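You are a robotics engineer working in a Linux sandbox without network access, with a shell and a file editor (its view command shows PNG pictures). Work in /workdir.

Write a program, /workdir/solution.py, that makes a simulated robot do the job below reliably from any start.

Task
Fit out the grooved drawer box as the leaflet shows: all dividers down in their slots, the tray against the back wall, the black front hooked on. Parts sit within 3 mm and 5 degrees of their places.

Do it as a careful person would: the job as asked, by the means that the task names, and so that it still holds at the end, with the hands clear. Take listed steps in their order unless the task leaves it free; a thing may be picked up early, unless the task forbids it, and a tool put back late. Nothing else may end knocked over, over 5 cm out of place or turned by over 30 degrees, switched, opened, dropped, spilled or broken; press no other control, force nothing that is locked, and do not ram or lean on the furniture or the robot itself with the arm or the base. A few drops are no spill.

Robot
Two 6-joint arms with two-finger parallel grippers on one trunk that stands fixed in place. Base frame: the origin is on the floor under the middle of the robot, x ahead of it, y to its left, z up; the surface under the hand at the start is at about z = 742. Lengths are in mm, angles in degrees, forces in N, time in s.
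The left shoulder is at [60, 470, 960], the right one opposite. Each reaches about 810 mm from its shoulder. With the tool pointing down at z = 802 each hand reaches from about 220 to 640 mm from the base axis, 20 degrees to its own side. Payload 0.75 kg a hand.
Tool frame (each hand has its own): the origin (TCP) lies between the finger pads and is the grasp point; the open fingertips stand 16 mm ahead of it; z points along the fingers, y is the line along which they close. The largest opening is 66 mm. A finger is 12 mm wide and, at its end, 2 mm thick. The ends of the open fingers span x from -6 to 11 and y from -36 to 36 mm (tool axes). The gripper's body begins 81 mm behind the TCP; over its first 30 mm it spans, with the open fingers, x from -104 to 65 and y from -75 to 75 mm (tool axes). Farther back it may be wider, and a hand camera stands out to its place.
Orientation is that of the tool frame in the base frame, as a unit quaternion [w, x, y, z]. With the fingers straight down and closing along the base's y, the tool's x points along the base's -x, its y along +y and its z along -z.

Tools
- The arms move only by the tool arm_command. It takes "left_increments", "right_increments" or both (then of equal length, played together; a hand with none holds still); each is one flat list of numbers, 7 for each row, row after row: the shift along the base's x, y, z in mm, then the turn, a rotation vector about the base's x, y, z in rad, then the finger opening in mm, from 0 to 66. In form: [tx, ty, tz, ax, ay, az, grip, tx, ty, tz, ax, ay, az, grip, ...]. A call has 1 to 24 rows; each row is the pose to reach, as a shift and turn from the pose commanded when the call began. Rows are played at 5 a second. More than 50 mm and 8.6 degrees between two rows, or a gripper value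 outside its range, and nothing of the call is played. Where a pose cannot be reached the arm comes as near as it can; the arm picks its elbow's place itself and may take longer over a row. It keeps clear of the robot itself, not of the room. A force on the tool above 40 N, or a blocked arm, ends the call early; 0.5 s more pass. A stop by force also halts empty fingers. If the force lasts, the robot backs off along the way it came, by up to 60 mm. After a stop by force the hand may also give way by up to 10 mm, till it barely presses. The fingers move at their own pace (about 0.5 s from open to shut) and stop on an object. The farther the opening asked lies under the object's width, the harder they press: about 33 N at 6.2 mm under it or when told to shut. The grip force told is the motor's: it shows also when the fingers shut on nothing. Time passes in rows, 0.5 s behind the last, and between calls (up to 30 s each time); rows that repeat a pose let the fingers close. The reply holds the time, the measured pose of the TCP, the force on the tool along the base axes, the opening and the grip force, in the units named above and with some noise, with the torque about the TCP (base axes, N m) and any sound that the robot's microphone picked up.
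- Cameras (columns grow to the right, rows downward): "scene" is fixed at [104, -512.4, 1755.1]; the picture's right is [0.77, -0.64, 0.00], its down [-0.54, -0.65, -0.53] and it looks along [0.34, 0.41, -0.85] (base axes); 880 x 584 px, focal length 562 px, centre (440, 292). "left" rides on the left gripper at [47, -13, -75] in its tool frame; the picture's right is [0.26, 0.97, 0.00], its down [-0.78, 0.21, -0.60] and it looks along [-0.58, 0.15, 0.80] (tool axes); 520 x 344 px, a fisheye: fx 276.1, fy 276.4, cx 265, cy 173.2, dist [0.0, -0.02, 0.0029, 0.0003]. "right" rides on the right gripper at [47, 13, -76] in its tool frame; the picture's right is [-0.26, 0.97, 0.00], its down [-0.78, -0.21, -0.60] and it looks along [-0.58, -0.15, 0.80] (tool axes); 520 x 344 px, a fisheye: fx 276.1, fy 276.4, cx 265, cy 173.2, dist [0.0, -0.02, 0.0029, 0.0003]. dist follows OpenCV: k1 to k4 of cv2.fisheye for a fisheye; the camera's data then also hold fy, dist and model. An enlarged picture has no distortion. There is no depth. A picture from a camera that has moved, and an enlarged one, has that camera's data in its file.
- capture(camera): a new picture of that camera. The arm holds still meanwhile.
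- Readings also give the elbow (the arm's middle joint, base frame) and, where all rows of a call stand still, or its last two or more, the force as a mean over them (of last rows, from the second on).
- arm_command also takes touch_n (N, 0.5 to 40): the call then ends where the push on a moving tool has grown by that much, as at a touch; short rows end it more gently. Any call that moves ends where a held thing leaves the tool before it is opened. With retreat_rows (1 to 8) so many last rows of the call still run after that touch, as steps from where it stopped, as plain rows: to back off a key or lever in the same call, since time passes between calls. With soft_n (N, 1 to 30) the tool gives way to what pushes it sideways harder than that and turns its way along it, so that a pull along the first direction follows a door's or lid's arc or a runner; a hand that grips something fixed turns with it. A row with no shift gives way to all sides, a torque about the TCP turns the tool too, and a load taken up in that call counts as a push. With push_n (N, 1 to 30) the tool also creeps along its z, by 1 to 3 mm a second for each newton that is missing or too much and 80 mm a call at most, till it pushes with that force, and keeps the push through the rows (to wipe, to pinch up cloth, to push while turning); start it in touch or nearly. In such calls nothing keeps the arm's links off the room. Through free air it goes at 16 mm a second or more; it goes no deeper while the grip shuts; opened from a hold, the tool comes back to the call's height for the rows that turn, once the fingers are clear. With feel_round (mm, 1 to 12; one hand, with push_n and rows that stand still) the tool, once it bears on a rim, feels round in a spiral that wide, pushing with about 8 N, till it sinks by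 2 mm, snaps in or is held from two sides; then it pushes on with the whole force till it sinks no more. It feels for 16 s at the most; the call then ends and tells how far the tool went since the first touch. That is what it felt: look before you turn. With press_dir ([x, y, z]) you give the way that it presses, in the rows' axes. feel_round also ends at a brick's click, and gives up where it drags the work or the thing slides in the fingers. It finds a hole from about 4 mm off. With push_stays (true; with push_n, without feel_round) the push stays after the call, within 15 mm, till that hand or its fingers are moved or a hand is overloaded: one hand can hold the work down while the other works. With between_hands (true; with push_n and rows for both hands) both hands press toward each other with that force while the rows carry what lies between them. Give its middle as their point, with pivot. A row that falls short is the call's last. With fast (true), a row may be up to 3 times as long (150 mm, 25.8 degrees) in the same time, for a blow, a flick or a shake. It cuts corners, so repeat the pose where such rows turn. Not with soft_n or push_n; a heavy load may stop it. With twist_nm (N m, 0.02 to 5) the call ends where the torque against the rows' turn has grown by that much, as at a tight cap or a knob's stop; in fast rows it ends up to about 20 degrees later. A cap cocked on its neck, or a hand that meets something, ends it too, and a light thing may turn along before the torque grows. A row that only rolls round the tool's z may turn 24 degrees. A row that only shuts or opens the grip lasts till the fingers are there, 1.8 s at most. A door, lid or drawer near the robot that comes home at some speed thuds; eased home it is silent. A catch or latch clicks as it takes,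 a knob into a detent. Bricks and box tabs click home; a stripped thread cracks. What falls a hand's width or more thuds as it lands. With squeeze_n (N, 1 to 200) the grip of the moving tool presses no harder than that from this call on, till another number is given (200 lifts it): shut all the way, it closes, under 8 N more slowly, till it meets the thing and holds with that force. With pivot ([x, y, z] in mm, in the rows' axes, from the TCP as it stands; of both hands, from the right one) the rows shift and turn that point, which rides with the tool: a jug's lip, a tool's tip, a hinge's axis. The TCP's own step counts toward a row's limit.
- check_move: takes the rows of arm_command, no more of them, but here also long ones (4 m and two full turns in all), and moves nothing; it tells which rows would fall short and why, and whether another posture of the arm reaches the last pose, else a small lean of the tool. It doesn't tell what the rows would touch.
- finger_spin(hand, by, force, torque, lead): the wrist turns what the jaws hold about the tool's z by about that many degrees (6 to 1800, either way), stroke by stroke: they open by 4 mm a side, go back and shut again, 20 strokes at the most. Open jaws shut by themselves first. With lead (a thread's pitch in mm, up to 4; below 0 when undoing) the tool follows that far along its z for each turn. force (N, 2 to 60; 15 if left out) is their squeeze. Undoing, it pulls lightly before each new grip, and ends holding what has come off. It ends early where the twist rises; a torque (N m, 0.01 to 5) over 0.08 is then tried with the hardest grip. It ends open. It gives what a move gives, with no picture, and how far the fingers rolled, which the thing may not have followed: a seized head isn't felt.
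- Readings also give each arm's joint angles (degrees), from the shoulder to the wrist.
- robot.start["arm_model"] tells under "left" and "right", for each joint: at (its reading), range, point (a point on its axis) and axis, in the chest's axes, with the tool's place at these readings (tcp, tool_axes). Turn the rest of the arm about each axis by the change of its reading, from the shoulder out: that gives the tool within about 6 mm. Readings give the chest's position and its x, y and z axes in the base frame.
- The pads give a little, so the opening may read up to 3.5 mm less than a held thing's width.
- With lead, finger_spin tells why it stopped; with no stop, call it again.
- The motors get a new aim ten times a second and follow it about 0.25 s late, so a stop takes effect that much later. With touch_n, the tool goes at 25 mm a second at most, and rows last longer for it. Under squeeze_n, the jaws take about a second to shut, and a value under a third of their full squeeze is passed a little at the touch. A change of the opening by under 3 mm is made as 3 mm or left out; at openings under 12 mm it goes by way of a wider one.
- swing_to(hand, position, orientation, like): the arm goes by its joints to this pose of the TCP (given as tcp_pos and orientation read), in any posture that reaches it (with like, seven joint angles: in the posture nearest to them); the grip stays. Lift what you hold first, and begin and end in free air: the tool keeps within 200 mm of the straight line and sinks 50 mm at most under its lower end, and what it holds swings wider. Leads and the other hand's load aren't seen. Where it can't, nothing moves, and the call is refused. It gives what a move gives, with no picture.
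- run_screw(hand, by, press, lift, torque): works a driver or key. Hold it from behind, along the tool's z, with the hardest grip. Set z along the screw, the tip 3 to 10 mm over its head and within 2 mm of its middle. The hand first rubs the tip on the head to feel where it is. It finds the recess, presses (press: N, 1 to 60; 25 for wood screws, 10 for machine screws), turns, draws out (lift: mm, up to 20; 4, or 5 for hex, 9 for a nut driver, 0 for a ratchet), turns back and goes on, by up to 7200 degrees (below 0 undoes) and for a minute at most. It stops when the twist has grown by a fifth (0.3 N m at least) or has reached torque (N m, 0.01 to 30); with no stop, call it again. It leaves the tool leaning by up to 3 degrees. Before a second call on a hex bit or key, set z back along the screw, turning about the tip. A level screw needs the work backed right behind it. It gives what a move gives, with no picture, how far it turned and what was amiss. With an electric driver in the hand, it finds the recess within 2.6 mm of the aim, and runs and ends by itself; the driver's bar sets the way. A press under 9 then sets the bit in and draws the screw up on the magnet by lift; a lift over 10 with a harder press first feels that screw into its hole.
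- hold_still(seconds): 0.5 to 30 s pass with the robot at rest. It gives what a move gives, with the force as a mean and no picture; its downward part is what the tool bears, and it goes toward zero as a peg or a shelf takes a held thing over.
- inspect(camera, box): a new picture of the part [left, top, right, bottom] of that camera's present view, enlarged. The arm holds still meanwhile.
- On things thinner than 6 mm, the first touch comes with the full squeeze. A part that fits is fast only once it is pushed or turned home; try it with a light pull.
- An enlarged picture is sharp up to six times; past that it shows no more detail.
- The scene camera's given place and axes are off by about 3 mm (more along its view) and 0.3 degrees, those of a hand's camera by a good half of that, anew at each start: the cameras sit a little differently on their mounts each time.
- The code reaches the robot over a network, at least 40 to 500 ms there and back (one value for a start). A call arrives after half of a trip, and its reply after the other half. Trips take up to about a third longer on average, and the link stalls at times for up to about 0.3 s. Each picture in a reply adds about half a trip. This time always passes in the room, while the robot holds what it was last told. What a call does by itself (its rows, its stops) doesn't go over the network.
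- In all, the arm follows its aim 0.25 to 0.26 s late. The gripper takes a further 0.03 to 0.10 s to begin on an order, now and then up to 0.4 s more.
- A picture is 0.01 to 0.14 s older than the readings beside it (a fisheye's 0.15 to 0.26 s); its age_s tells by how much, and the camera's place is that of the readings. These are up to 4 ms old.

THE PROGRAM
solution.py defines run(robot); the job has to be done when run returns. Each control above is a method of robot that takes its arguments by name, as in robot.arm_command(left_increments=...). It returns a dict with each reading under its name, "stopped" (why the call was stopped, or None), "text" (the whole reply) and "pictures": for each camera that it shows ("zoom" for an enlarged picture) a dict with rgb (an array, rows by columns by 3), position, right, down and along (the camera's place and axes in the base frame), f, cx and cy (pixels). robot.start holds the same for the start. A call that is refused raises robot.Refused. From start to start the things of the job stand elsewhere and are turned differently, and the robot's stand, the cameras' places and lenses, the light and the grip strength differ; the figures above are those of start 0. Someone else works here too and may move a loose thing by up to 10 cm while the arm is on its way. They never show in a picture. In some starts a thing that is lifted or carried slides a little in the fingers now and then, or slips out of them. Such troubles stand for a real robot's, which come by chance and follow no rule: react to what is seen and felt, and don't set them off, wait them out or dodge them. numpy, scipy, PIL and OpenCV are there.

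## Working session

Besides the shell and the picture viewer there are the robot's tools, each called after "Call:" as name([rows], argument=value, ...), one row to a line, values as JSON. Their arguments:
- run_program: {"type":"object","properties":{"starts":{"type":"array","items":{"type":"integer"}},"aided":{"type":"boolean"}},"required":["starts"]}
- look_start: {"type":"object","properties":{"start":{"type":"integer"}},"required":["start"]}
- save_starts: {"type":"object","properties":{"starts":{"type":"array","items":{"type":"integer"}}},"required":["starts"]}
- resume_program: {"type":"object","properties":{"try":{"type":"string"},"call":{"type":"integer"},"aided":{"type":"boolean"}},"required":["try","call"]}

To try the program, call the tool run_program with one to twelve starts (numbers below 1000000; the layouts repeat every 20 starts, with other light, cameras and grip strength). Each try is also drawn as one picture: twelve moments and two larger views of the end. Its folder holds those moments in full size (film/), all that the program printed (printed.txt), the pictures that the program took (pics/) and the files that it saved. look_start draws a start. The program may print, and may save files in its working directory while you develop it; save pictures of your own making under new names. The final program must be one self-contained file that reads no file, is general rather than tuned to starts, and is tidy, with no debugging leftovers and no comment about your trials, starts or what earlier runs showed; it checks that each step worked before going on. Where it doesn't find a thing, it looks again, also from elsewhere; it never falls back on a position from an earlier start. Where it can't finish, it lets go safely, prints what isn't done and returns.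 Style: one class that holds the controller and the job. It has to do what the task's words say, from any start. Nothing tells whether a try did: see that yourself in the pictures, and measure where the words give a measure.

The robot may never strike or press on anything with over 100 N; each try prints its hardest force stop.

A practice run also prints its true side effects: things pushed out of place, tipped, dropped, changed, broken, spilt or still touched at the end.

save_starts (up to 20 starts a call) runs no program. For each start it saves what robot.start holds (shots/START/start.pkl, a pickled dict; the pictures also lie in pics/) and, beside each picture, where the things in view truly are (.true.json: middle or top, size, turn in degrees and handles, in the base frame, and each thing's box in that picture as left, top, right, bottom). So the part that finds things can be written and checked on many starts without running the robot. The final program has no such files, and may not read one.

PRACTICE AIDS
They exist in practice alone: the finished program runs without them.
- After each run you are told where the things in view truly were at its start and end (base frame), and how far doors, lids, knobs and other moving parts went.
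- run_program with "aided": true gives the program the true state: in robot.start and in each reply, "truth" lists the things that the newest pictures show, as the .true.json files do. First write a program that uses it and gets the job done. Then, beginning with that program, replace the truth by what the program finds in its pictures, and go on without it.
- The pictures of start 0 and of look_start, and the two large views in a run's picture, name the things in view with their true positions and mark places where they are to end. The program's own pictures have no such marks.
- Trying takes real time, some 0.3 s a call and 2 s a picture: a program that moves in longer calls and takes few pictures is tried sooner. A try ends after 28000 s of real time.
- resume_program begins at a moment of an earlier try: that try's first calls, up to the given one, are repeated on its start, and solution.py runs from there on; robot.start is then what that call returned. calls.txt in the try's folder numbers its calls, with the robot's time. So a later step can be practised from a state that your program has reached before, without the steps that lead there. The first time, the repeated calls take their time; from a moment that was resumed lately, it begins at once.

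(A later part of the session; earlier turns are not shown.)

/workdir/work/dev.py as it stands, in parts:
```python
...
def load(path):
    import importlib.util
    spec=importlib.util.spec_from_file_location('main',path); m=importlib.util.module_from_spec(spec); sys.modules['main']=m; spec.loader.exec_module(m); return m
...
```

```bash
cd /workdir/work; cat dev.py; python3 - <<'E'
import pickle
c=pickle.load(open('../runs/041_start227/calls.pkl','rb'))
print([type(x) for x in c], [len(x) for x in c if hasattr(x,'__len__')])
E
grep -n "STOPPED" -A3 ../runs/041_start227/log.txt | cut -c1-900
```

```text
"""Development harness: builds main.py from src/, logs calls, draws fits."""
import glob, os, pickle, sys, time, json, zlib
import numpy as np, cv2
np.set_printoptions(precision=2,suppress=True,linewidth=220)
def build(dst='/workdir/work/main.py'):
    open(dst,'w').write(''.join(open(f).read() for f in sorted(glob.glob('/workdir/work/src/*.py'))))
def load(path):
    import importlib.util
    spec=importlib.util.spec_from_file_location('main',path); m=importlib.util.module_from_spec(spec); sys.modules['main']=m; spec.loader.exec_module(m); return m
class Tap:
    """wraps the robot: keeps truth away from the program, records the replies"""
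    def __init__(s,robot,n=0):
        s._r=robot; s.Refused=robot.Refused; s.truth=[]; s.n=n; s.f=open('calls.pkl','wb'); s.last={}
        s.start=s._take('start',{'base':n},robot.start)
    def _take(s,name,kw,r):
        r=dict(r); 
        for t in r.get('truth') or []: pass
        if r.get('truth'): s.truth=r['truth']+[t for t in s.truth if t['centre'] not in [x['centre'] for x in r['truth']]][:20]
        if 'clock' in r: s.last=r
        small=dict(r); small['pictures']={k:{**p,'rgb':p['rgb'] if name=='start' else None} for k,p in (r.get('pictures') or {}).items()}
        pickle.dump((name,kw,small),s.f); s.f.flush()
        if r.get('stopped'): log('STOPPED',s.n,name,r['stopped'])
        return r
    def __getattr__(s,name):
        def call(**kw):
            s.n+=1
            try: r=getattr(s._r,name)(**kw)
            except s.Refused as e:
                pickle.dump((name,kw,str(e)),s.f); log('REFUSED',s.n,name,e); raise
            return s._take(name,kw,r)
        return call
LOG=None
def log(*a):
    global LOG
    if LOG is None: LOG=open('log.txt','w')
    print(*a,file=LOG,flush=True)
def overlay(m,view,edges,worth=None):
    im=np.ascontiguousarray(np.clip((view.rgb/255.)**.75*255,0,255).astype(np.uint8))
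    for k,(a,b) in enumerate(zip(m.pixels(view,edges[:,:3]-.35*edges[:,3:6]),m.pixels(view,edges[:,:3]+.35*edges[:,3:6]))):
        col=(0,255,255) if worth is None or worth[k]>.4 else (255,0,255)
        cv2.line(im,tuple(np.rint(a*16).astype(int)),tuple(np.rint(b*16).astype(int)),col,1,cv2.LINE_AA,4)
    return im
def instrument(m,save=True):
    F=m.DrawerFitter; os.makedirs('fits',exist_ok=True)
    def wrap(name,after=None,before=None):
        if not hasattr(F,name): return
        old=getattr(F,name)
        def new(self,*a,**k):
            if before: before(self,*a,**k)
            t=time.process_time(); r=old(self,*a,**k)
            if after: after(self,r,time.process_time()-t,*a,**k)
            return r
        setattr(F,name,new)
    def photo(self,r,t,camera,points):
        if r: r.n=self.robot.n; r.drawn=[]
    wrap('photograph',photo)
    def match(self,r,t,views,name,suspect=None,doubt=None):
        if not views: return
        tag=' '.join(f'#{v.n}{v.camera[0]}' for v in (r.views if r else views))
        if r is None: log(f'    {tag} {name}: hidden'); return
        M=self.where(name); R=M[:3,:3]
        log(f'    {tag} {name}{"" if doubt is None else " wide" if suspect==name else " arm"}: {r.score:.2f} n{r.count} d{(r.twist[:3]@R).round(1)}{np.degrees(r.twist[3:]@R).round(1)}')
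        if save:
            mv=m.motion(r.twist,M[:3,3])
            for view,e in self.sights(r.views,name,mv):
                e=m.carry_edges(mv,e); w=m.edge_offsets(view,e,1.0)[1]
                pickle.dump((view.n,name,m.pixels(view,e[:,:3]-.35*e[:,3:6]).astype(np.float32),m.pixels(view,e[:,:3]+.35*e[:,3:6]).astype(np.float32),w.astype(np.float16),r.score,view.pose,mv@M),open('fits/all.pkl','ab'))
    def snap(self,views,names):
        views=list(filter(None,views))
        if save:
            fr={k:{**vars(v),'shape':None} for k,v in self.frames.items()}
            pickle.dump(dict(frames=fr,cov=self.cov.astype(np.float64),arms=self.arms,done=list(self.done),fixtures=self.fixtures,mat=self.nearest,views=[(v.n,v.camera,v.f,v.centre) for v in views],names=names),open(f'fits/s{views[0].n if views else 0}.pkl','wb'))
    wrap('study',before=snap)
    wrap('match',match)
    def brief(a): return ' '.join(x if isinstance(x,str) else str(x[:3,3].round(0)) if getattr(x,'shape',0)==(4,4) else f'{len(x)} to {x[-1][:2,3].round(0)} {np.degrees(np.arctan2(x[-1][1,0],x[-1][0,0])):.0f}' if isinstance(x,list) and x and getattr(x[0],'shape',0)==(4,4) else str(x)[:40] for x in a)
    for name in ('travel','watch','find','pick','insert','drag','anchor','place','seek','hand_over','calibrate','review','hover','pass_level','make_room','nudge','put_back'):
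        wrap(name,before=lambda self,*a,_n=name,**k:log(f'[{self.robot.n} t{self.robot.last.get("clock",0):.0f}] {_n}',brief(a)),
             after=(lambda self,r,t,*a,_n=name,**k:log(f'   {_n} ->',r if isinstance(r,(bool,str,np.bool_,type(None))) else '',f'{t:.1f}s')) if name in ('pick','insert','drag','hand_over') else None)
    def sk(self,r,t,name):
        M=self.where(name); c=(M@m.shift(z=m.PARTS[name].shape.height/2))[:3,3]
        T=min(self.robot.truth or [dict(centre=[0,0,0])],key=lambda x:np.linalg.norm(x['centre']-c))
        log('   seek ->',self.frames[name].parent,self.frames[name].fallen,c.round(0),f'tilt {np.degrees(np.arccos(M[2,2])):.0f} truth',T.get('name'),T['centre'],T.get('tilt'),f'{t:.1f}s')
    wrap('seek',sk)
    wrap('bearing',lambda self,r,t,name:log('   bearing',r[0],'tip',(r[1]@m.FINGERTIP)[:3,3].round(0),'z',r[1][:3,2].round(2),'slide',r[2].round(0),f'{t:.1f}s'))
    wrap('any_grip',lambda self,r,t,name,*a:a or log('   any_grip None') if a or not r else log(f'   any_grip {r.hand} cost {r.cost:.1f} tip',(r.grip@m.FINGERTIP)[:3,3].round(0),'z',r.grip[:3,2].round(2),'w',r.hold.thickness,f'{t:.1f}s'))
    wrap('meeting',lambda self,r,t,name,g:log('   meeting at',r[0][:3,3].round(0),'tip',(r[2]@m.FINGERTIP)[:3,3].round(0),'z',r[2][:3,2].round(2),'w',r[1].thickness,'tools',(r[0]@m.inverse(self.frames[name].local))[:3,2].round(2),(r[0]@r[2])[:3,2].round(2),f'{t:.1f}s'))
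    wrap('weigh_flips',lambda self,r,t,views,name:any(self.frames[name].votes[k]>-25 for k in self.rivals(name)) and log(f'      side {name} {self.frames[name].votes.round(1)}'))
    wrap('flip',lambda self,r,t,name,way=1:log(f'      FLIP {name} {way}'))
    def rt(self,r,t,hand,goal):
        if r[0]>5:
            T=np.array([self.frames[hand+' base'].local@m.forward(hand,q+self.frames[hand+' joints'].local) for q in r[1]]); g=self.clearance(hand,T,self.obstacles(hand))
            log(f'      route lack {r[0]:.0f} rows {len(r[1])} gaps {g[0]:.0f} {g.min():.0f}@{g.argmin()} {g[-1]:.0f}')
    wrap('route',rt)
    def settle(self,r,t,hand,goal,*a,**k):
        d=m.difference(self.where(hand),goal); log(f'    [{self.robot.n}] settle {r} {d[:3].round(1)} {np.degrees(d[3:]).round(2)} F{self.robot.last[hand+"_ft_force"]}')
    wrap('settle',settle)
    wrap('jaws',lambda self,r,t,hand,o:o<10 and log(f'    [{self.robot.n}] jaws {hand} {r} {self.robot.last[hand+"_grip_force"]}N'))
    def offs(self,r,t,name,hand,*a,**k):
        P=m.PARTS[name]; D=m.inverse(self.where(P.host)@P.seat)@self.where(name); r=self.ends(name)
        g=(m.inverse(self.where(name))@self.where(hand)@m.FINGERTIP)
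        log(f'    [{self.robot.n}] ends {name} {r[0].round(1)} {r[1].round(1)} roll {np.degrees(D[2,1]):.1f} grip {g[:3,3].round(1)} p{np.degrees(np.arcsin(g[0,2])):.1f} r{np.degrees(g[1,2]):.1f} y{np.degrees(g[1,0]):.1f} F{self.robot.last[hand+"_ft_force"]}')
    wrap('observe',offs)
    def fol(self,r,t,paths,learn=True,pause=True):
        if not pause:
            h=list(paths)[0]; e=self.ends(self.held(h)); log(f'      [{self.robot.n}] run-up {e[0].round(1)} {e[1].round(1)}')
    wrap('follow',fol)
    def pre(self,name,hand,touched=False):
        if touched: e=self.ends(name); log(f'      [{self.robot.n}] read {e[0].round(1)} {e[1].round(1)}')
    wrap('observe',before=pre)
def state(m,f):
    for n in f.things():
        M=f.where(n); log(f'  {n}: {M[:3,3].round(1)} yaw {np.degrees(np.arctan2(M[1,0],M[0,0])):.1f} tilt {np.degrees(np.arccos(min(1,M[2,2]))):.1f} in {f.frames[n].parent} votes {f.frames[n].votes.round()}')
    for h in m.HANDS: log(' ',h,'offsets',np.degrees(f.frames[h+' joints'].local),'sag',np.degrees(f.arms[h].sag),'fric',np.degrees(f.arms[h].friction))
    log('  mat',f.nearest,'leaflet',(-f.fixtures[-2][:,3]@f.fixtures[-2][:,:3]-100*f.fixtures[-2][0,:3]).round(0),f.fixtures[-2][:,4])
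def start(robot,path='/workdir/work/main.py'):
    import shutil; shutil.copy(path,'main.py')
    m=load('main.py'); instrument(m); f=m.DrawerFitter(Tap(robot)); return m,f
def restore(m,run,n):
    """a fitter in the state of snapshot n of a run, with that look's views"""
    import tape; from PIL import Image; from types import SimpleNamespace as R
    run=tape.rundir(run); calls,F=tape.files(run); S=pickle.load(open(f'{run}/fits/s{n}.pkl','rb'))
    first=calls[0][2] if calls[0][2].get('pictures') else pickle.load(open(run+'/first.pkl','rb'))
    f=m.DrawerFitter(R(start=first)); f.first=first
    f.cov=S['cov']; f.done=S['done']; f.fixtures=S['fixtures']; f.nearest=S["mat"]
    for h in m.HANDS: vars(f.arms[h]).update(vars(S['arms'][h]))
    shapes={'box':m.BOX,**m.HOLDERS,**{k:v.shape for k,v in m.PARTS.items()}}
    f.frames={k:R(**{**v,'shape':shapes.get(k)}) for k,v in S['frames'].items()}
    for k,p in m.PARTS.items():
        if not hasattr(f.frames[k],'origin'): f.frames[k].origin=(p.holder,p.stored if p.holder else m.NOT_FOUND)
    for k,v in f.frames.items():
        if not hasattr(v,'fallen'): v.fallen=S.get('fallen')==k
        if not hasattr(v,'votes'): v.votes=np.array([0,-v.side,0,0.]); v.strayed=False
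    views=[]; base=calls[0][1].get('base',0)
    for k,cam,foc,c in S['views']:
        v=m.make_view(cam,{**calls[k-base][2]['pictures']['zoom'],'rgb':np.array(Image.open(F[k-base]).convert('RGB'))},f.where(cam)); v.n=k; views.append(v)
    return f,views,S['names']
def resume(robot,run,n,call,path='/workdir/work/main.py'):
    import shutil; shutil.copy(path,'main.py')
    m=load('main.py'); instrument(m); f,views,names=restore(m,run,n); f.robot=Tap(robot,call); pickle.dump(f.first,open('first.pkl','wb'))
    f.study(views,names); return m,f
if __name__=='__main__': build()
[<class 'str'>, <class 'dict'>, <class 'dict'>] [5, 1, 23]
47:STOPPED 74 arm_command stopped in row 2 (left hand): the force on the tool passed its limit at 40 N (the readings are from after the stop); the commanded pose is now the measured one
48-[75 t233] anchor right
49-    #81s box: 0.07 n245 d[-0. -0. -0.][ 0. -0.  0.]
50-    #81s box wide: 0.81 n287 d[56.1 12.5  0. ][ 0.   0.  -2.9]
```

```bash
cd /workdir/work; cat > k1.py <<'E'
import pickle,sys
def calls(run):
    f=open(f'../runs/{run}/calls.pkl','rb'); c=[]
    while True:
        try: c.append(pickle.load(f))
        except EOFError: return c
if __name__=='__main__':
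    c=calls(sys.argv[1])
    for k in range(int(sys.argv[2]),int(sys.argv[3])):
        n,kw,r=c[k]
        if n=='inspect': continue
        print(k,n,{a:(len(b)//7,[round(x,2) for x in b[-7:]]) if a.endswith('increments') else b for a,b in kw.items()})
        for h in('left','right'): print('   ',h,r[h+'_tcp_pos'],r[h+'_ft_force'],r[h+'_opening'],r[h+'_grip_force'])
        if r['stopped']: print(r['text'][:1500])
E
python3 k1.py 041_start227 62 82
```

```text
63 hold_still {'seconds': 0.5}
    left [299.6, -33.9, 915.6] [3.1, -5.9, 1.0] 66.0 0.1
    right [496.0, -250.9, 919.4] [-2.1, -1.9, -1.2] 66.0 0.0
64 arm_command {'left_increments': (3, [0.0, 0.0, -0.0, -0.0, -0.0, 0.0, 39.0])}
    left [299.7, -33.9, 916.7] [-5.3, 10.9, -3.3] 39.0 0.1
    right [496.2, -250.8, 919.5] [-2.3, -0.6, -1.0] 66.0 0.0
65 arm_command {'left_increments': (8, [1.51, -1.33, -63.25, -0.0, -0.0, 0.01, 39.0])}
    left [301.0, -33.6, 852.2] [-4.2, 8.6, -2.7] 39.0 0.0
    right [496.3, -250.6, 919.9] [-2.6, -0.8, -0.2] 66.0 0.0
67 hold_still {'seconds': 0.5}
    left [301.1, -33.7, 852.5] [-4.0, 7.5, -2.0] 39.0 0.1
    right [496.4, -250.6, 919.9] [0.6, 0.5, 1.0] 66.0 0.1
68 arm_command {'left_increments': (9, [0.83, -0.86, -31.5, 0.0, -0.0, 0.0, 39.0])}
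    left [301.7, -33.9, 822.9] [-4.9, 9.0, -2.2] 39.0 0.1
    right [496.4, -250.6, 920.0] [1.6, 1.7, -0.5] 66.0 0.1
69 arm_command {'left_increments': (3, [0.0, -0.0, 0.0, -0.0, -0.0, 0.0, 0.0])}
    left [301.6, -33.4, 823.3] [-1.3, 2.0, -0.3] 11.7 33.3
    right [496.5, -250.6, 920.1] [2.0, 0.7, -0.5] 66.0 0.0
70 arm_command {'right_increments': (3, [0.0, -0.0, 0.0, -0.0, 0.0, -0.0, 39.0])}
    left [301.6, -33.4, 823.3] [-1.0, 1.6, 0.0] 11.7 33.1
    right [496.5, -250.6, 920.1] [3.3, 1.7, 1.9] 39.0 0.1
71 arm_command {'right_increments': (8, [1.42, 1.2, -62.4, -0.0, -0.0, -0.0, 39.0])}
    left [301.6, -33.5, 823.3] [-0.3, 2.3, -0.9] 11.7 32.6
    right [497.6, -249.7, 857.2] [8.0, 3.6, 0.0] 39.0 0.0
73 hold_still {'seconds': 0.5}
    left [301.6, -33.5, 823.3] [-1.1, 2.4, -0.3] 11.7 32.9
    right [497.5, -249.7, 857.2] [6.5, 4.2, -0.4] 39.0 0.0
74 arm_command {'right_increments': (9, [0.34, -0.38, -32.37, -0.0, -0.0, 0.0, 39.0])}
    left [283.3, -40.5, 821.1] [1.1, -6.1, -3.9] 11.7 33.5
    right [495.7, -251.3, 853.1] [-5.7, -3.8, -2.1] 39.0 0.1
clock: 231.8
left_tcp_pos: [283.3, -40.5, 821.1]
left_orientation: [0.015, 0.998, 0.058, -0.032]
left_ft_force: [1.1, -6.1, -3.9]
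left_ft_torque: [0.36, -0.06, -0.26]
left_opening: 11.7
left_grip_force: 33.5
left_joint angles: [64.9, 50.2, 0.0, 56.4, 4.3, 73.2, -109.7]
left_elbow: [173.9, 227.0, 1105.9]
right_tcp_pos: [495.7, -251.3, 853.1]
right_orientation: [-0.008, 1.0, 0.012, 0.021]
right_ft_force: [-5.7, -3.8, -2.1]
right_ft_torque: [0.18, -0.29, -0.04]
right_opening: 39.0
right_grip_force: 0.1
right_joint angles: [26.7, 31.8, 0.0, 84.1, -0.2, 61.5, -154.7]
right_elbow: [246.1, -375.9, 1183.9]
right joints allow a turn about the tool's z of: [330.0, -20.0]
chest position: [0.1, 0.2, 959.9]
chest axes: [[1.0, 0.0, 0.0], [0.0, 1.0, 0.0], [0.0, 0.0, 1.0]]
stops so far: 1, the hardest at 40 N
stopped in row 2 (left hand): the force on the tool passed its limit at 40 N (the readings are from after the stop); the commanded pose is now the measured one
75 hold_still {'seconds': 0.5}
    left [283.3, -40.5, 821.0] [1.4, -6.1, -3.0] 11.7 32.4
    right [495.9, -251.2, 853.3] [-6.6, -2.2, -2.8] 39.0 0.1
76 swing_to {'hand': 'right', 'position': [499.6456790538916, -249.15250626990544, 864.8148511592275], 'orientation': [-0.014982908850667918, 0.9992720636826212, 0.01218419922513084, 0.03289985524421338], 'like': [26.7, 31.8, 0.0, 84.1, -0.2, 61.5, -154.7]}
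    left [283.3, -40.5, 820.9] [0.1, -4.1, -3.5] 11.7 32.4
    right [496.0, -251.1, 853.4] [-1.4, -0.7, -1.8] 39.0 0.0
77 arm_command {'right_increments': (8, [-1.0, -0.49, 45.01, 0.0, 0.0, 0.0, 39.0])}
    left [283.3, -40.4, 820.6] [0.5, -4.8, -4.4] 11.7 32.5
    right [495.2, -251.4, 897.1] [-1.0, -0.3, -3.4] 39.0 0.1
78 arm_command {'left_increments': (3, [0.0, 0.0, 0.0, 0.0, 0.0, 0.0, 39.0])}
    left [292.8, -36.2, 820.9] [-0.3, 1.6, -2.2] 38.7 0.0
    right [495.3, -251.4, 897.4] [-0.7, -1.1, -1.9] 39.0 0.0
79 arm_command {'left_increments': (10, [-9.69, -0.83, 58.63, 0.0, 0.02, -0.01, 39.0])}
    left [283.0, -41.2, 879.3] [7.0, -16.4, 0.2] 38.7 0.2
    right [495.6, -251.5, 897.7] [-1.1, 0.4, -2.0] 39.0 0.1
80 arm_command {'left_increments': (3, [-0.0, 0.0, 0.0, 0.0, 0.0, 0.0, 66.0])}
    left [283.5, -40.9, 879.4] [3.5, -8.3, -1.1] 65.7 0.1
    right [495.7, -251.4, 897.9] [-0.1, -0.1, -1.4] 39.0 0.0
```

```bash
cd /workdir/work; for r in ../runs/041_start2*; do echo "$(basename $r): $(grep -E '\] place' $r/log.txt | sed -E 's/^\[([0-9]+) .*/\1/' | tr '\n' ' ') end $(tail -1 $r/calls.txt | cut -d' ' -f1-2)"; done; sed -n 1,60p src/8_end.py
```

```text
041_start218: 38 137 225 296 352 410 478 572 642 700  end 784 1587.3
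041_start219: 42 146 208 301 359 414 482 577 634 751  end 830 1550.2
041_start220: 47 160 232 343 447 512 562 657 737 794  end 903 1729.6
041_start221: 50 161 236 297 366 419 509 600 646 767  end 842 1933.2
041_start222: 42 214 290 369 435 494 558 670 718 760  end 851 1805.3
041_start223: 41 140 216 307 374 424 484 581 718 961 1037  end 1086 2080.6
041_start224: 42 144 407 482 555 616 680 789 843 927  end 1120 2376.1
041_start225: 46 189 254 327 407 467 553 651 727 775  end 889 1730.0
041_start226: 55 165 231 299 363 422 480 567 622 693  end 783 1718.4
041_start227: 51 1216 1716 1802 1876 1935 2005 2101 2172 2221  end 2296 3480.9
041_start228: 43 157 223 305 366 422 493 597 641 709  end 818 1822.1
041_start229: 41 175 243 317 381 445 498 602 657 705  end 787 1625.1

    # ------------------------------------------------------------ the job

    def survey(self):
        for hand in HANDS:
            self.park(hand)
        self.find("box")
        for hand in HANDS:
            self.calibrate(hand)
            self.park(hand)
        self.find("divider rack", "front holder", "tray", "small holder")
        self.find_leaflet()
        self.nearest = self.where("box")[0, 3] - MAT_ROOM

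    def review(self):
        """Looks once more at the parts that can still be reached, and refits any that has shifted."""
        for name in "tray", "front":
            self.oversee(name, "right")
            if not self.is_seated(name):
                self.done.remove(name)
                self.place(name)

    def put_back(self, hand):
        """Sets a held part down where it came from, or else on whatever is below it, and lets go."""
        name = self.held(hand)
        frame = self.frames[name]
        home = self.where(frame.origin[0]) @ frame.origin[1] @ inverse(frame.local)
        if not (np.isfinite(workable(hand, home)) and self.travel(hand, shift(z=45) @ home)):
            points = carry(self.where(name), frame.shape.edges[:, :3])
            floor = relief(self.surroundings([name]))[cells_of(points)]
            home = shift(z=(floor - points[:, 2]).max()) @ self.where(hand)
        self.glide(hand, home, 4, learn=False)
        self.attach(name, None)
        self.withdraw(hand, released(self.arms[hand].opening), 70 * UP)

    def work(self):
        try:
            self.survey()
            for name in PARTS:
                self.place(name)
            self.review()
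        except (RuntimeError, ValueError, self.robot.Refused) as trouble:
            print(f"Stopped: {trouble}.")
        for hand in filter(self.held, HANDS):
            with suppress(InterruptedError, self.robot.Refused):
                self.put_back(hand)
        for hand in HANDS:
            with suppress(InterruptedError, self.robot.Refused):
                self.park(hand)
        missing = [name for name in PARTS if name not in self.done]
        print("Not fitted: " + ", ".join(missing) if missing else "All parts are fitted.")


def run(robot):
    DrawerFitter(robot).work()
```

```bash
cd /workdir/work; awk '/\] place tray divider 1/,0' ../runs/041_start223/log.txt | grep -E "ends|place|insert|pass_level|hand_over|pick|hover|FLIP|seek|jaws|drag" | cut -c1-170 | head -150
```

```text
[581 t1047] place tray divider 1
[581 t1047] pick tray divider 1
    [596] jaws right 4.8 26.6N
   pick -> right 5.0s
[597 t1082] insert tray divider 1 right
    [606] ends tray divider 1 [ 1.3 -0.4 44.9] [ 1.3  0.3 47.9] roll 0.5 grip [ 1.3  0.4 14.2] p-1.8 r-0.5 y-0.4 F[-1.3, 0.1, -1.2]
[606 t1112] hover tray divider 1 right (0, 0.0)
    [609] ends tray divider 1 [ 1.4  2.4 31.5] [ 1.4  1.8 32.2] roll 0.3 grip [ 1.3 -0.1 14.6] p-2.1 r-0.5 y-0.1 F[3.1, 4.4, 0.2]
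    [616] ends tray divider 1 [ 1.3  2.2 30.9] [ 1.3  1.5 31.8] roll -0.3 grip [ 1.8 -0.2 15.7] p-2.2 r-0.0 y-0.0 F[0.7, 1.1, -0.9]
[616 t1136] hover tray divider 1 right (0.0, 0.0)
[616 t1136] pass_level tray divider 1 right 26 (0.0, 0.0)
    [622] ends tray divider 1 [-0.9  0.5 24. ] [-0.9  0.9 23. ] roll -0.0 grip [ 1.8 -0.3 15.5] p-1.6 r-0.2 y0.0 F[1.3, 2.4, 6.1]
    [630] ends tray divider 1 [ 2.1  0.3 24.8] [ 2.1 -0.3 26. ] roll -0.2 grip [ 0.   0.1 15.4] p-2.2 r-0.1 y0.3 F[-0.2, 0.7, 1.0]
[631 t1169] hover tray divider 1 right (0, 0.0)
    [635] ends tray divider 1 [ 0.5 -0.4 35. ] [ 0.5 -0.7 35.5] roll 0.1 grip [-0.1  0.2 15.4] p-2.3 r-0.1 y0.4 F[4.6, 8.6, -0.5]
[635 t1174] pass_level tray divider 1 right 26 (0, 0.0)
    [640] ends tray divider 1 [-0.5  0.7 19.2] [-0.6  0.8 15.5] roll 0.2 grip [-0.3  0.2 15.1] p-0.2 r-0.2 y0.4 F[3.3, 5.0, -0.9]
    [649] ends tray divider 1 [-0.2  0.1 20.7] [-0.2  0.2 20.8] roll -0.2 grip [ 0.3  0.3 15.3] p-0.3 r-0.2 y0.2 F[0.4, 0.3, -0.9]
[650 t1210] hover tray divider 1 right (np.float64(0.4), 0.0)
    [654] ends tray divider 1 [-1.  -1.3 35.3] [-1.  -1.8 35.2] roll -0.1 grip [ 0.2  0.3 15.3] p-0.3 r-0.2 y0.2 F[3.3, 7.0, -0.5]
[654 t1215] pass_level tray divider 1 right 26 (np.float64(0.4), 0.0)
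    [659] ends tray divider 1 [ 0.3  0.2 23.9] [ 0.3  0.6 23.6] roll -0.3 grip [ 0.3  0.2 15.4] p-0.2 r-0.3 y0.3 F[-2.4, -3.5, 4.4]
    [668] ends tray divider 1 [ 1.  -0.9 27.2] [ 1.  -1.3 27.5] roll -0.1 grip [-1.1  0.2 15.6] p-0.5 r-0.2 y0.5 F[0.5, 0.3, -0.8]
[669 t1252] hover tray divider 1 right (-0.5, 0.0)
    [673] ends tray divider 1 [-0.8  0.1 36.3] [-0.8  0.2 36.4] roll 0.2 grip [-0.9  0.3 15.5] p-0.5 r-0.2 y0.5 F[4.0, 6.9, -0.8]
[673 t1257] pass_level tray divider 1 right 26 (-0.5, 0.0)
    [677] ends tray divider 1 [-0.8  0.  24.3] [-0.8  0.1 23.8] roll -0.4 grip [-1.   0.3 15.6] p-0.4 r-0.3 y0.5 F[-2.1, -4.6, 4.9]
    [685] ends tray divider 1 [-0.3 -1.3 27.5] [-0.3 -1.  27.5] roll -0.5 grip [ 0.4  0.3 15.6] p-0.4 r-0.0 y0.2 F[-0.4, 1.3, -0.7]
[686 t1289] hover tray divider 1 right (0, 0.0)
    [690] ends tray divider 1 [-0.1 -1.2 37.6] [-0.1 -0.9 37. ] roll -0.2 grip [ 0.2  0.2 15.5] p-0.3 r0.0 y0.2 F[-1.4, -2.6, -2.1]
[690 t1294] pass_level tray divider 1 right 26 (0, 0.0)
    [699] ends tray divider 1 [-0.6  1.4 19.4] [-0.6  1.5 17.2] roll 0.2 grip [ 0.2  0.2 15.7] p1.0 r-0.1 y0.2 F[0.5, 1.1, -0.4]
    [702] ends tray divider 1 [-0.5  0.7 12.9] [-0.5  0.7 13. ] roll 0.1 grip [ 0.2  0.2 15.7] p0.9 r-0.2 y0.2 F[-2.8, -4.4, -1.1]
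    [708] ends tray divider 1 [-0.   0.8 -1. ] [-0.   0.9 -0.7] roll 0.2 grip [ 1.4 -0.1 15.5] p1.0 r-0.2 y0.1 F[1.1, 1.5, -1.3]
    [714] ends tray divider 1 [ 0.1  0.6 -0.2] [ 0.1  0.6 -0.1] roll 0.1 grip [ 1.4 -0.2 15.5] p1.1 r-0.2 y0.1 F[1.0, 0.3, -0.5]
    [718] ends tray divider 1 [ 0.2  0.5 -0.6] [ 0.2  0.5 -0.6] roll 0.2 grip [ 2.1  0.5 85.4] p1.1 r-0.0 y-0.0 F[-2.4, -4.3, -2.4]
   insert -> None 33.3s
[718 t1341] place tray divider 2
[718 t1341] pick tray divider 2
    [733] jaws right 4.8 27.0N
   pick -> right 5.7s
[734 t1381] insert tray divider 2 right
    [746] ends tray divider 2 [ 5.  -3.3 52.7] [ 4.9 -1.5 51.3] roll 2.1 grip [-2.8  2.7 11. ] p1.1 r-1.4 y0.9 F[0.6, 0.3, -0.4]
[746 t1426] hover tray divider 2 right (0, 0.0)
    [749] ends tray divider 2 [ 1.2  2.5 29.4] [ 1.2  3.2 29.3] roll 0.8 grip [-2.7  2.6 11.2] p1.3 r-1.3 y1.0 F[-5.0, -7.0, -2.0]
    [752] ends tray divider 2 [ 1.3  1.  33.4] [ 1.3  1.3 33.5] roll 0.2 grip [-2.7  2.5 11.2] p1.5 r-1.3 y1.2 F[2.3, 2.5, 0.6]
    [759] ends tray divider 2 [-2.2  1.5 33.8] [-2.2  1.1 34.3] roll -0.2 grip [ 0.7  2.3 10.7] p1.3 r-1.0 y0.9 F[0.5, 0.7, -0.4]
[759 t1451] hover tray divider 2 right (0.0, 0.0)
[759 t1451] pass_level tray divider 2 right 26 (0.0, 0.0)
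    [764] ends tray divider 2 [ 2.8 -1.3 16.3] [ 2.2 -0.6 27.9] roll -0.9 grip [ 0.2  2.2 10.1] p-5.2 r-0.6 y1.0 F[0.4, 1.0, 1.9]
    [772] ends tray divider 2 [ 4.5  0.4 13.7] [ 3.7  0.5 26.8] roll -0.9 grip [-0.9  1.3 11.8] p-6.2 r-0.6 y0.6 F[0.9, 0.3, 2.5]
    [781] ends tray divider 2 [ 1.8  0.  26.5] [ 1.8 -0.5 27.8] roll 0.3 grip [-1.4  1.4 11.9] p-6.8 r-0.9 y0.4 F[1.0, 0.5, -0.1]
[782 t1517] hover tray divider 2 right (np.float64(-0.4), 0.0)
    [786] ends tray divider 2 [ 0.5 -0.2 33.5] [ 0.5 -0.1 34.3] roll -0.3 grip [-1.2  1.  12.4] p-7.1 r-0.6 y0.3 F[0.7, 1.7, -2.3]
[786 t1522] pass_level tray divider 2 right 26 (np.float64(-0.4), 0.0)
    [794] ends tray divider 2 [ 0.5  0.6 15. ] [ 0.4  0.7 21.1] roll -0.1 grip [-1.4  0.9 12.5] p-10.6 r-0.5 y0.4 F[-1.4, -4.0, -2.0]
    [801] ends tray divider 2 [-0.2  0.8 22. ] [-0.2  0.7 22.4] roll -0.2 grip [-1.6  0.6 12.6] p-10.8 r-0.5 y0.1 F[2.7, 5.1, 0.2]
[802 t1555] hover tray divider 2 right (np.float64(-0.8), 0.0)
    [806] ends tray divider 2 [-1.1 -0.6 37.9] [-1.1 -0.4 37.7] roll -0.4 grip [-1.6  0.5 12.5] p-10.8 r-0.5 y0.0 F[2.3, 3.8, 1.0]
[806 t1560] pass_level tray divider 2 right 26 (np.float64(-0.8), 0.0)
    [811] ends tray divider 2 [-1.2 -2.1 25.2] [-1.2 -2.1 25.6] roll -0.5 grip [-1.5  0.5 12.6] p-11.3 r-0.6 y-0.0 F[1.1, 2.3, 2.9]
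    [819] ends tray divider 2 [-0.6 -1.5 28.4] [-0.6 -1.5 28.3] roll -0.3 grip [-1.7  0.6 12.3] p-11.2 r-0.5 y0.1 F[0.5, 2.5, -1.1]
[820 t1591] hover tray divider 2 right (-0.5, 0.0)
    [824] ends tray divider 2 [-0.3 -0.6 35.8] [-0.3 -0.5 35.3] roll -0.1 grip [-2.   0.8 12.2] p-10.7 r-0.4 y0.2 F[-2.3, -4.6, -2.3]
[824 t1596] pass_level tray divider 2 right 26 (-0.5, 0.0)
    [831] ends tray divider 2 [ 0.4 -0.6 24.6] [ 0.4 -0.9 24.9] roll -0.3 grip [-2.   0.7 11.9] p-11.1 r-0.5 y0.1 F[1.5, 5.2, 6.3]
    [839] ends tray divider 2 [-0.5  1.2 26.7] [-0.5  0.5 27.1] roll 0.1 grip [-1.7  0.5 12.2] p-11.5 r-0.7 y-0.1 F[1.7, 4.2, -0.5]
[840 t1630] hover tray divider 2 right (0, 0.0)
    [844] ends tray divider 2 [-0.7  0.3 36.5] [-0.7  0.1 36.2] roll 0.0 grip [-1.6  0.4 12.2] p-11.5 r-0.5 y-0.1 F[-3.0, -5.1, -1.8]
[844 t1635] pass_level tray divider 2 right 26 (0, 0.0)
    [850] ends tray divider 2 [-0.5  0.  24.3] [-0.5  0.  24.3] roll -0.1 grip [-1.6  0.4 12.2] p-11.8 r-0.7 y-0.1 F[1.8, 5.1, 8.3]
    [858] ends tray divider 2 [ 0.2 -2.7 28.9] [ 0.2 -2.2 28.8] roll -0.2 grip [-1.8  0.7 11.7] p-11.7 r-0.7 y-0.0 F[1.0, 0.8, 0.0]
[859 t1668] hover tray divider 2 right (0, 0.0)
[859 t1668] pass_level tray divider 2 right 26 (0, 0.0)
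    [864] ends tray divider 2 [-0.1 -1.  24.9] [-0.1 -0.8 24.9] roll -0.4 grip [-2.1  0.7 11.6] p-12.1 r-0.8 y0.1 F[2.9, 7.6, 6.6]
    [872] ends tray divider 2 [-0.9 -1.1 27.8] [-0.9 -1.4 28.1] roll -0.8 grip [-1.6  0.4 13.2] p-12.2 r-0.3 y-0.0 F[0.7, 1.1, -0.4]
[873 t1703] hover tray divider 2 right (0.5, 0.0)
[873 t1703] pass_level tray divider 2 right 26 (0.5, 0.0)
    [878] ends tray divider 2 [ 0.4  1.2 22.9] [ 0.4  1.2 23.1] roll -0.3 grip [-1.7  0.4 13.2] p-12.5 r-0.3 y0.1 F[2.4, 8.4, 5.6]
    [885] ends tray divider 2 [ 0.1 -0.6 27.9] [ 0.1 -1.  28.3] roll 0.0 grip [-2.   0.6 12.5] p-12.9 r-0.5 y-0.3 F[-1.4, -2.1, -0.1]
[886 t1728] hover tray divider 2 right (-0.5, 0.0)
    [890] ends tray divider 2 [ 0.1  0.5 35.8] [ 0.1  0.2 36.3] roll 0.1 grip [-2.   0.5 12.5] p-12.9 r-0.4 y-0.3 F[-3.2, -7.0, -2.6]
[890 t1732] pass_level tray divider 2 right 26 (-0.5, 0.0)
    [895] ends tray divider 2 [-0.7 -0.3 24.4] [-0.7 -0.3 24.6] roll -0.0 grip [-2.   0.4 12.2] p-13.2 r-0.5 y-0.2 F[-1.3, -0.8, 5.1]
    [902] ends tray divider 2 [-1.  -0.8 26.8] [-1.  -0.3 26.3] roll -0.1 grip [-2.1  0.6 11.9] p-13.0 r-0.4 y-0.0 F[1.6, 4.0, -1.6]
[903 t1757] hover tray divider 2 right (0, 0.0)
    [907] ends tray divider 2 [-0.1 -0.4 37. ] [-0.1 -0.  36.3] roll -0.2 grip [-2.2  0.4 10.8] p-12.6 r-0.5 y-0.0 F[3.4, 8.3, -0.4]
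[907 t1761] pass_level tray divider 2 right 26 (0, 0.0)
    [913] ends tray divider 2 [ 0.1 -1.3 25.5] [ 0.1 -1.4 25.6] roll -0.1 grip [-2.2  0.6 11.9] p-12.9 r-0.7 y-0.0 F[-2.2, -5.4, 8.2]
   insert -> None 45.3s
[913 t1772] insert tray divider 2 right
    [920] ends tray divider 2 [-0.7 -1.4 25.3] [-0.7 -1.7 25.8] roll -0.1 grip [-2.2  0.6 11.5] p-13.2 r-0.8 y-0.0 F[-2.3, -5.6, 7.8]
    [926] ends tray divider 2 [-0.6 -0.2 27. ] [-0.6 -0.5 27.5] roll 0.0 grip [-2.1  0.5 12. ] p-13.5 r-0.6 y-0.1 F[2.8, 5.5, -1.0]
[927 t1803] hover tray divider 2 right (0, 0.0)
    [931] ends tray divider 2 [-0.4 -0.7 36.4] [-0.4 -1.2 36.5] roll -0.3 grip [-2.3  0.4 11.9] p-13.6 r-0.4 y-0.1 F[1.7, 6.9, -0.3]
[931 t1808] pass_level tray divider 2 right 26 (0, 0.0)
    [935] ends tray divider 2 [ 0.2  0.3 18. ] [ 0.2  0.2 17.9] roll 0.1 grip [-2.   0.2 12. ] p-13.6 r-0.4 y-0.1 F[1.6, 5.3, 0.4]
    [941] ends tray divider 2 [-0.8  3.5 -2.3] [-0.8  3.6 -1.1] roll 0.4 grip [-1.9  0.  11.9] p-13.5 r-0.4 y-0.1 F[-3.4, -5.4, -0.6]
    [948] ends tray divider 2 [-0.8  1.3 -1.2] [-0.8  1.1 -0.1] roll 0.2 grip [-1.9 -0.1 11.8] p-13.6 r-0.4 y-0.1 F[-1.8, -2.6, 0.0]
    [957] ends tray divider 2 [-1.1  0.7 -0.6] [-1.1  0.7 -0.6] roll 0.3 grip [-1.8  0.  11.7] p-13.8 r-0.5 y-0.0 F[-1.2, -3.1, 0.9]
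    [961] ends tray divider 2 [-1.   0.7 -0.6] [-1.   0.5 -0.6] roll 0.5 grip [-2.8 -1.8 80.6] p-14.0 r-1.1 y-0.1 F[2.6, 4.4, -1.4]
   insert -> None 11.5s
[961 t1854] place front
[961 t1854] pick front
    [973] jaws right 18.7 26.7N
   pick -> right 1.5s
[974 t1879] insert front right
    [984] ends front [ -0.6 -10.7  44.4] [-0.7 -9.8 42.2] roll 0.6 grip [-0.6 -0.4 93. ] p29.9 r-0.1 y-0.0 F[-5.3, -2.6, -5.3]
[984 t1905] hover front right (0, 0.0)
    [989] ends front [-4.1  0.  15.3] [-4.2 -0.2 10.6] roll 0.2 grip [-0.8 -0.3 98.1] p30.6 r0.2 y0.1 F[3.1, 0.9, -6.1]
    [995] ends front [-2.1  0.5 28.8] [-2.1  0.4 29.6] roll -0.2 grip [-0.7 -0.3 98.9] p30.1 r0.4 y0.2 F[-8.8, -4.7, -5.4]
[995 t1916] hover front right (0.0, 0.0)
[995 t1916] pass_level front right 19 (0.0, 0.0)
    [1005] ends front [ 0.2  0.3 11. ] [ 0.2 -0.  10.6] roll 0.1 grip [-0.9 -0.3 98.8] p30.0 r0.5 y0.1 F[-11.1, -5.7, -5.4]
    [1010] ends front [ 1.8 -1.   3.9] [ 1.8 -1.1  3.8] roll 0.5 grip [-0.7 -0.3 98.2] p30.7 r0.2 y0.1 F[9.1, 3.9, -1.6]
    [1015] ends front [ 1.8 -0.4  4.1] [ 1.8 -0.8  3.9] roll -0.1 grip [-0.7 -0.3 98. ] p31.4 r0.2 y0.1 F[-6.6, -2.9, -3.8]
[1016 t1942] pass_level front right 4.108971523065591 (0, 0.0)
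    [1023] ends front [ 0.8 -0.7  0.4] [ 0.8 -0.3  0. ] roll 0.1 grip [-0.9 -0.4 98.2] p31.8 r0.1 y0.0 F[11.7, 5.3, -1.4]
    [1029] ends front [ 0.8 -0.7  0.2] [ 0.8 -0.3  0.1] roll 0.2 grip [ -0.3  -0.3 177.5] p32.5 r-0.6 y-0.3 F[1.1, 0.2, 0.3]
   insert -> None 9.4s
    [1037] ends tray [ 1.5 -2.9 -0. ] [ 1.5 -2.9  0. ] roll 0.0 grip [  -0.2 -284.6  130.4] p32.5 r-0.4 y-0.5 F[-0.5, 0.6, -0.6]
[1037 t1972] place tray
[1037 t1972] pick tray
    [1051] jaws right 7.4 27.5N
   pick -> right 1.3s
[1051 t2001] insert tray right
    [1059] ends tray [ 1.5 -2.4  0.1] [ 1.5 -2.4  0.2] roll -0.1 grip [  1.3 -51.    9.7] p0.1 r0.3 y-0.0 F[0.4, -0.4, -1.5]
    [1064] ends tray [1.1 0.  0.3] [ 1.1 -0.2 -0.2] roll -0.1 grip [  1.3 -51.   10.2] p0.6 r0.3 y-0.2 F[-0.4, -1.5, -0.6]
    [1070] ends tray [ 1.1 -0.  -0.2] [ 1.1 -0.2 -0.2] roll -0.0 grip [  4.7 -49.2  84.8] p1.0 r0.4 y-0.3 F[1.3, 3.6, 0.6]
   insert -> None 5.3s
    [1079] ends front [ 0.8 -0.7  0.1] [ 0.8 -0.3  0. ] roll 0.3 grip [  5.3 238.6 131.3] p0.9 r0.1 y-0.4 F[0.1, 0.8, 0.2]
```

```bash
cd /workdir/work; awk '/\] place front/,0' ../runs/041_start224/log.txt | grep -E "ends|place|insert|pass_level|hand_over|pick|hover|FLIP|seek|jaws|drag" | cut -c1-170 | head -70
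```

```text
[927 t2071] place front
[927 t2071] pick front
    [940] jaws right 18.6 33.3N
   pick -> right 1.4s
[941 t2097] insert front right
    [952] ends front [ -4.3 -10.7  48.7] [ -4.3 -10.3  48.1] roll 0.2 grip [ 0.8  0.2 95.3] p29.7 r0.1 y-0.1 F[0.2, -0.1, -3.5]
[952 t2130] hover front right (0, 0.0)
    [957] ends front [-6.1 -0.3 22.5] [-6.1 -0.3 19.9] roll 0.4 grip [ 0.8  0.1 95.3] p29.7 r0.1 y-0.2 F[7.7, 3.7, -7.2]
    [963] ends front [ 0.4 -1.1 33.3] [ 0.4 -0.7 33.8] roll -0.2 grip [ 0.8  0.2 95. ] p29.5 r0.2 y-0.2 F[0.0, -0.1, -3.7]
    [968] ends front [-0.8 -0.4 29. ] [-0.8 -0.9 28.4] roll 0.1 grip [ 0.8  0.2 95. ] p29.5 r0.3 y-0.1 F[2.3, 0.3, -4.7]
[968 t2143] hover front right (0.0, 0.0)
[968 t2143] pass_level front right 19 (0.0, 0.0)
    [981] ends front [ 0.  -0.8 11.4] [ 0.  -0.7 11. ] roll -0.1 grip [ 0.7  0.2 95.3] p29.5 r0.4 y-0.1 F[-3.7, -3.1, -5.4]
    [986] ends front [ 0.9 -1.2  4. ] [ 0.9 -1.1  3.8] roll 0.2 grip [ 0.7  0.3 95.4] p29.6 r0.2 y-0.0 F[-11.7, -6.2, -3.1]
    [991] ends front [ 2.9 -0.9  3.5] [ 2.9 -1.   3.6] roll 0.2 grip [ 0.5  0.3 95.1] p29.9 r-0.1 y-0.0 F[-1.7, 0.1, -4.7]
[992 t2175] pass_level front right 3.6150382424839336 (0, 0.0)
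    [998] ends front [ 2.5 -1.1  3.6] [ 2.5 -1.   3.7] roll 0.1 grip [ 0.8  0.3 94.9] p30.6 r-0.2 y0.0 F[2.1, 0.9, -0.1]
    [1006] ends front [ 1.1 -0.7  5.5] [ 1.1 -0.5  5.7] roll 0.2 grip [ 0.9  0.3 95.2] p30.5 r-0.2 y-0.0 F[-2.5, -1.6, -5.2]
[1007 t2195] pass_level front right 5.716853958869365 (0.5, 0.0)
    [1017] ends front [ 2.7 -1.3  3.6] [ 2.7 -1.4  3.7] roll -0.0 grip [ 1.   0.3 94.9] p31.0 r-0.4 y-0.0 F[-1.9, -2.5, -0.2]
    [1022] ends front [ 2.5 -0.3  3.6] [ 2.5 -0.7  3.8] roll 0.0 grip [ 0.9  0.3 95. ] p31.4 r-0.4 y-0.0 F[0.6, -0.5, -1.8]
[1023 t2216] pass_level front right 3.822002487406394 (-0.5, 0.0)
    [1036] ends front [ 3.4 -1.4  4.5] [ 3.4 -1.3  4.6] roll -0.1 grip [ 0.8  0.3 95.3] p31.8 r-0.6 y-0.1 F[-14.6, -7.5, -2.8]
    [1044] ends front [ 1.4 -0.3  7. ] [ 1.4 -0.1  7.2] roll -0.0 grip [ 0.8  0.3 95.3] p31.9 r-0.5 y-0.1 F[-2.5, -2.1, -4.2]
[1045 t2250] pass_level front right 7.212422077695692 (0, 0.0)
    [1060] ends front [ 3.9 -1.2  3.7] [ 3.9 -0.5  6.2] roll -0.6 grip [ 0.7  0.3 95.3] p31.3 r-0.3 y-0.0 F[-1.3, -0.3, -3.5]
[1061 t2276] pass_level front right 6.194874550926855 (np.float64(-0.4), 0.0)
    [1067] ends front [ 1.6 -0.7  4. ] [ 1.6 -1.3  3.8] roll -0.3 grip [ 0.6  0.3 95.5] p31.7 r-0.3 y-0.0 F[-9.7, -4.6, -3.7]
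    [1072] ends front [ 2.1 -1.1  3.8] [ 2.1 -1.3  3.8] roll -0.1 grip [ 0.6  0.3 95.4] p32.0 r-0.6 y-0.0 F[-4.2, -2.3, -3.2]
    [1080] ends front [ 0.2 -0.3  4. ] [ 0.2 -0.2  4. ] roll -0.0 grip [ 0.7  0.3 95.4] p31.9 r-0.6 y0.0 F[5.4, 2.2, -5.0]
[1081 t2299] pass_level front right 4.031498651924181 (0.5, 0.0)
    [1093] ends front [ 0.7 -0.7 -0.3] [ 0.7 -0.7  0. ] roll -0.0 grip [ 0.7  0.4 95.5] p32.0 r-0.6 y-0.2 F[-2.6, -2.2, -2.8]
    [1099] ends front [ 0.8 -0.7 -0.2] [ 0.8 -0.7 -0.2] roll 0.4 grip [  2.9  -0.9 174. ] p33.1 r-1.9 y-0.1 F[-4.2, -2.2, -1.1]
   insert -> None 24.9s
    [1107] ends tray [ 1.1 -0.3  0.1] [ 1.1 -0.3  0.1] roll -0.0 grip [   3.2 -288.9  126.8] p33.2 r-1.7 y0.1 F[-0.9, -0.8, -0.8]
    [1113] ends front [ 0.7 -0.7 -0.3] [ 0.7 -0.7 -0.2] roll 0.6 grip [  3.9  -0.5 175.6] p33.1 r-2.2 y-0.3 F[-0.6, -0.4, -0.1]
```

```bash
cd /workdir/work; cat ed.py; grep -n "self.note(\|adrift" src/*.py; cat src/4_state.py | sed -n 1,70p
```

```text
def sub(path,old,new,count=1):
    path='/workdir/work/src/'+path
    s=open(path).read(); assert old in s,(path,old); open(path,'w').write(s.replace(old,new,count))
def fn(path,name,new):
    """replaces the method or function of that name"""
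    import re
    path='/workdir/work/src/'+path; s=open(path).read()
    m=re.search(r'^( *)def '+name+r'\(.*?(?=^\1(?:def |# ---|@|class )|^(?:def |class |# ---)|\Z)',s,re.M|re.S); assert m,name
    old=m.group(0); tail=old[len(old.rstrip('\n')):]
    open(path,'w').write(s.replace(old,new.strip('\n')+tail if new else ''))
src/4_state.py:41:            self.arms[hand] = Record(q=joints(hand, tool), command=tool, adrift=True, onward=None,
src/5_motion.py:26:        self.note(self.robot.hold_still(seconds=seconds))
src/5_motion.py:43:            arm.adrift = not self.note(self.robot.swing_to(
src/5_motion.py:61:            ran = self.note(self.robot.arm_command(**{
src/5_motion.py:67:                    arm.command, arm.adrift, arm.onward = forward(hand, arm.q - arm.sag), True, None
src/5_motion.py:87:            if arm.adrift:
src/5_motion.py:170:                self.arms[hand].adrift = True
# ---------------------------------------------------------------- the controller and the job

ARM_SLACK = spread(0.9, 0.9, 0.9, 0.25, 0.25, 0.25)
JOINT_ERRORS = np.diag(np.square([0.8, 0.8, 1.0, 2.5, 2.5, 2.5]) * DEG ** 2)
STANDING = spread(8, 8, 0.4, 0.15, 0.15, 3)
NUDGED = spread(1.5, 1.5, 0.1, 0.03, 0.03, 0.4)
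MOVED = spread(45, 45, 0, 0, 0, 12)
PLAY = spread(1.5, 0.6, 0.2, 0.7, 0.1, 0.3)
CARRIED = spread(0.1, 0.05, 0.1, 0.05, 0.1, 0.05)
TOUCHED = spread(0.3, 0.15, 1.0, 0.4, 2.5, 0.2)
SLID = spread(7, 0.5, 7, 1.5, 12, 0.5)
ALONG = spread(8, 0.5, 0.3, 2, 0.3, 0.3)
FALLEN = spread(8, 2, 2, 8, 2, 2)
GRIPPED = spread(2.5, 1.5, 2.5, 2.5, 2.5, 1)
SLOT_LIMITS = (-1.2, -0.7, -0.6), (1.2, 0.7, np.inf)
NOT_FOUND = shift(z=-1000)
WORTH_A_MOVE = 1.5
BEAR = 11.0  # how far under a face the soft arm is aimed to bear on it
MAT_ROOM = 130.0  # how far the box may come toward the robot with its middle still on the mat
NO_FIT, POOR_FIT, SURE_FIT = 0.3, 0.4, 0.55


class DrawerFitter:
    """Looks, plans and moves. A RuntimeError from any step means that the job cannot go on."""

    def __init__(self, robot):
        self.robot = robot
        self.rng = np.random.default_rng(0)
        self.frames, self.cov = {}, np.zeros((0, 0))
        self.arms, self.lenses = {}, {}
        self.done = []
        self.nearest = None
        self.misses = 0
        self.fixtures = blocks(np.concatenate([TABLE_TOP, MOUNTING]), np.eye(4))
        pictures = robot.start["pictures"]
        self.lenses["scene"] = pictures["scene"]
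        self.add("scene", None, camera_pose(pictures["scene"]), spread(4, 4, 7, 0.35, 0.35, 0.35))
        for hand in HANDS:
            tool = self.read_tool(robot.start, hand)
            mount = inverse(tool) @ camera_pose(pictures[hand])
            self.arms[hand] = Record(q=joints(hand, tool), command=tool, adrift=True, onward=None,
                                     posture=robot.start[hand + "_joint angles"], grip=66.0,
                                     opening=66.0, sag=SAG.copy(), friction=FRICTION.copy())
            self.lenses[hand + " camera"] = pictures[hand]
            self.add(hand + " base", None, np.eye(4), spread(2, 2, 2, 0.08, 0.08, 0.1))
            self.add(hand + " joints", hand + " base", np.zeros(6), JOINT_ERRORS)
            self.add(hand, hand + " joints", np.eye(4), ARM_SLACK)
            self.add(hand + " camera", hand, mount, spread(2, 2, 2, 0.25, 0.25, 0.25))
        for name, form in {"box": BOX, "tray": TRAY, **HOLDERS}.items():
            self.add(name, None, NOT_FOUND, STANDING, form)
        for name, plan in PARTS.items():
            if plan.holder:
                self.add(name, plan.holder, plan.stored, PLAY, plan.shape)
            self.frames[name].origin = plan.holder, self.frames[name].local

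    # ------------------------------------------------------------ what is known

    def add(self, name, parent, local, doubt, form=None):
        """Enters a frame with its pose in its parent's, or forgets what was known of it."""
        if name not in self.frames:
            at = slice(len(self.cov), len(self.cov) + 6)
            self.frames[name] = Record(at=at, shape=form, votes=np.zeros(4), fallen=False, strayed=False)
            self.cov = block_diag(self.cov, doubt)
        frame = self.frames[name]
        frame.parent, frame.local = parent, local
        self.cov[frame.at] = self.cov[:, frame.at] = 0
        self.cov[frame.at, frame.at] = doubt

    def locate(self, name):
        """The pose of a frame, and the twist that each unknown gives it."""
```

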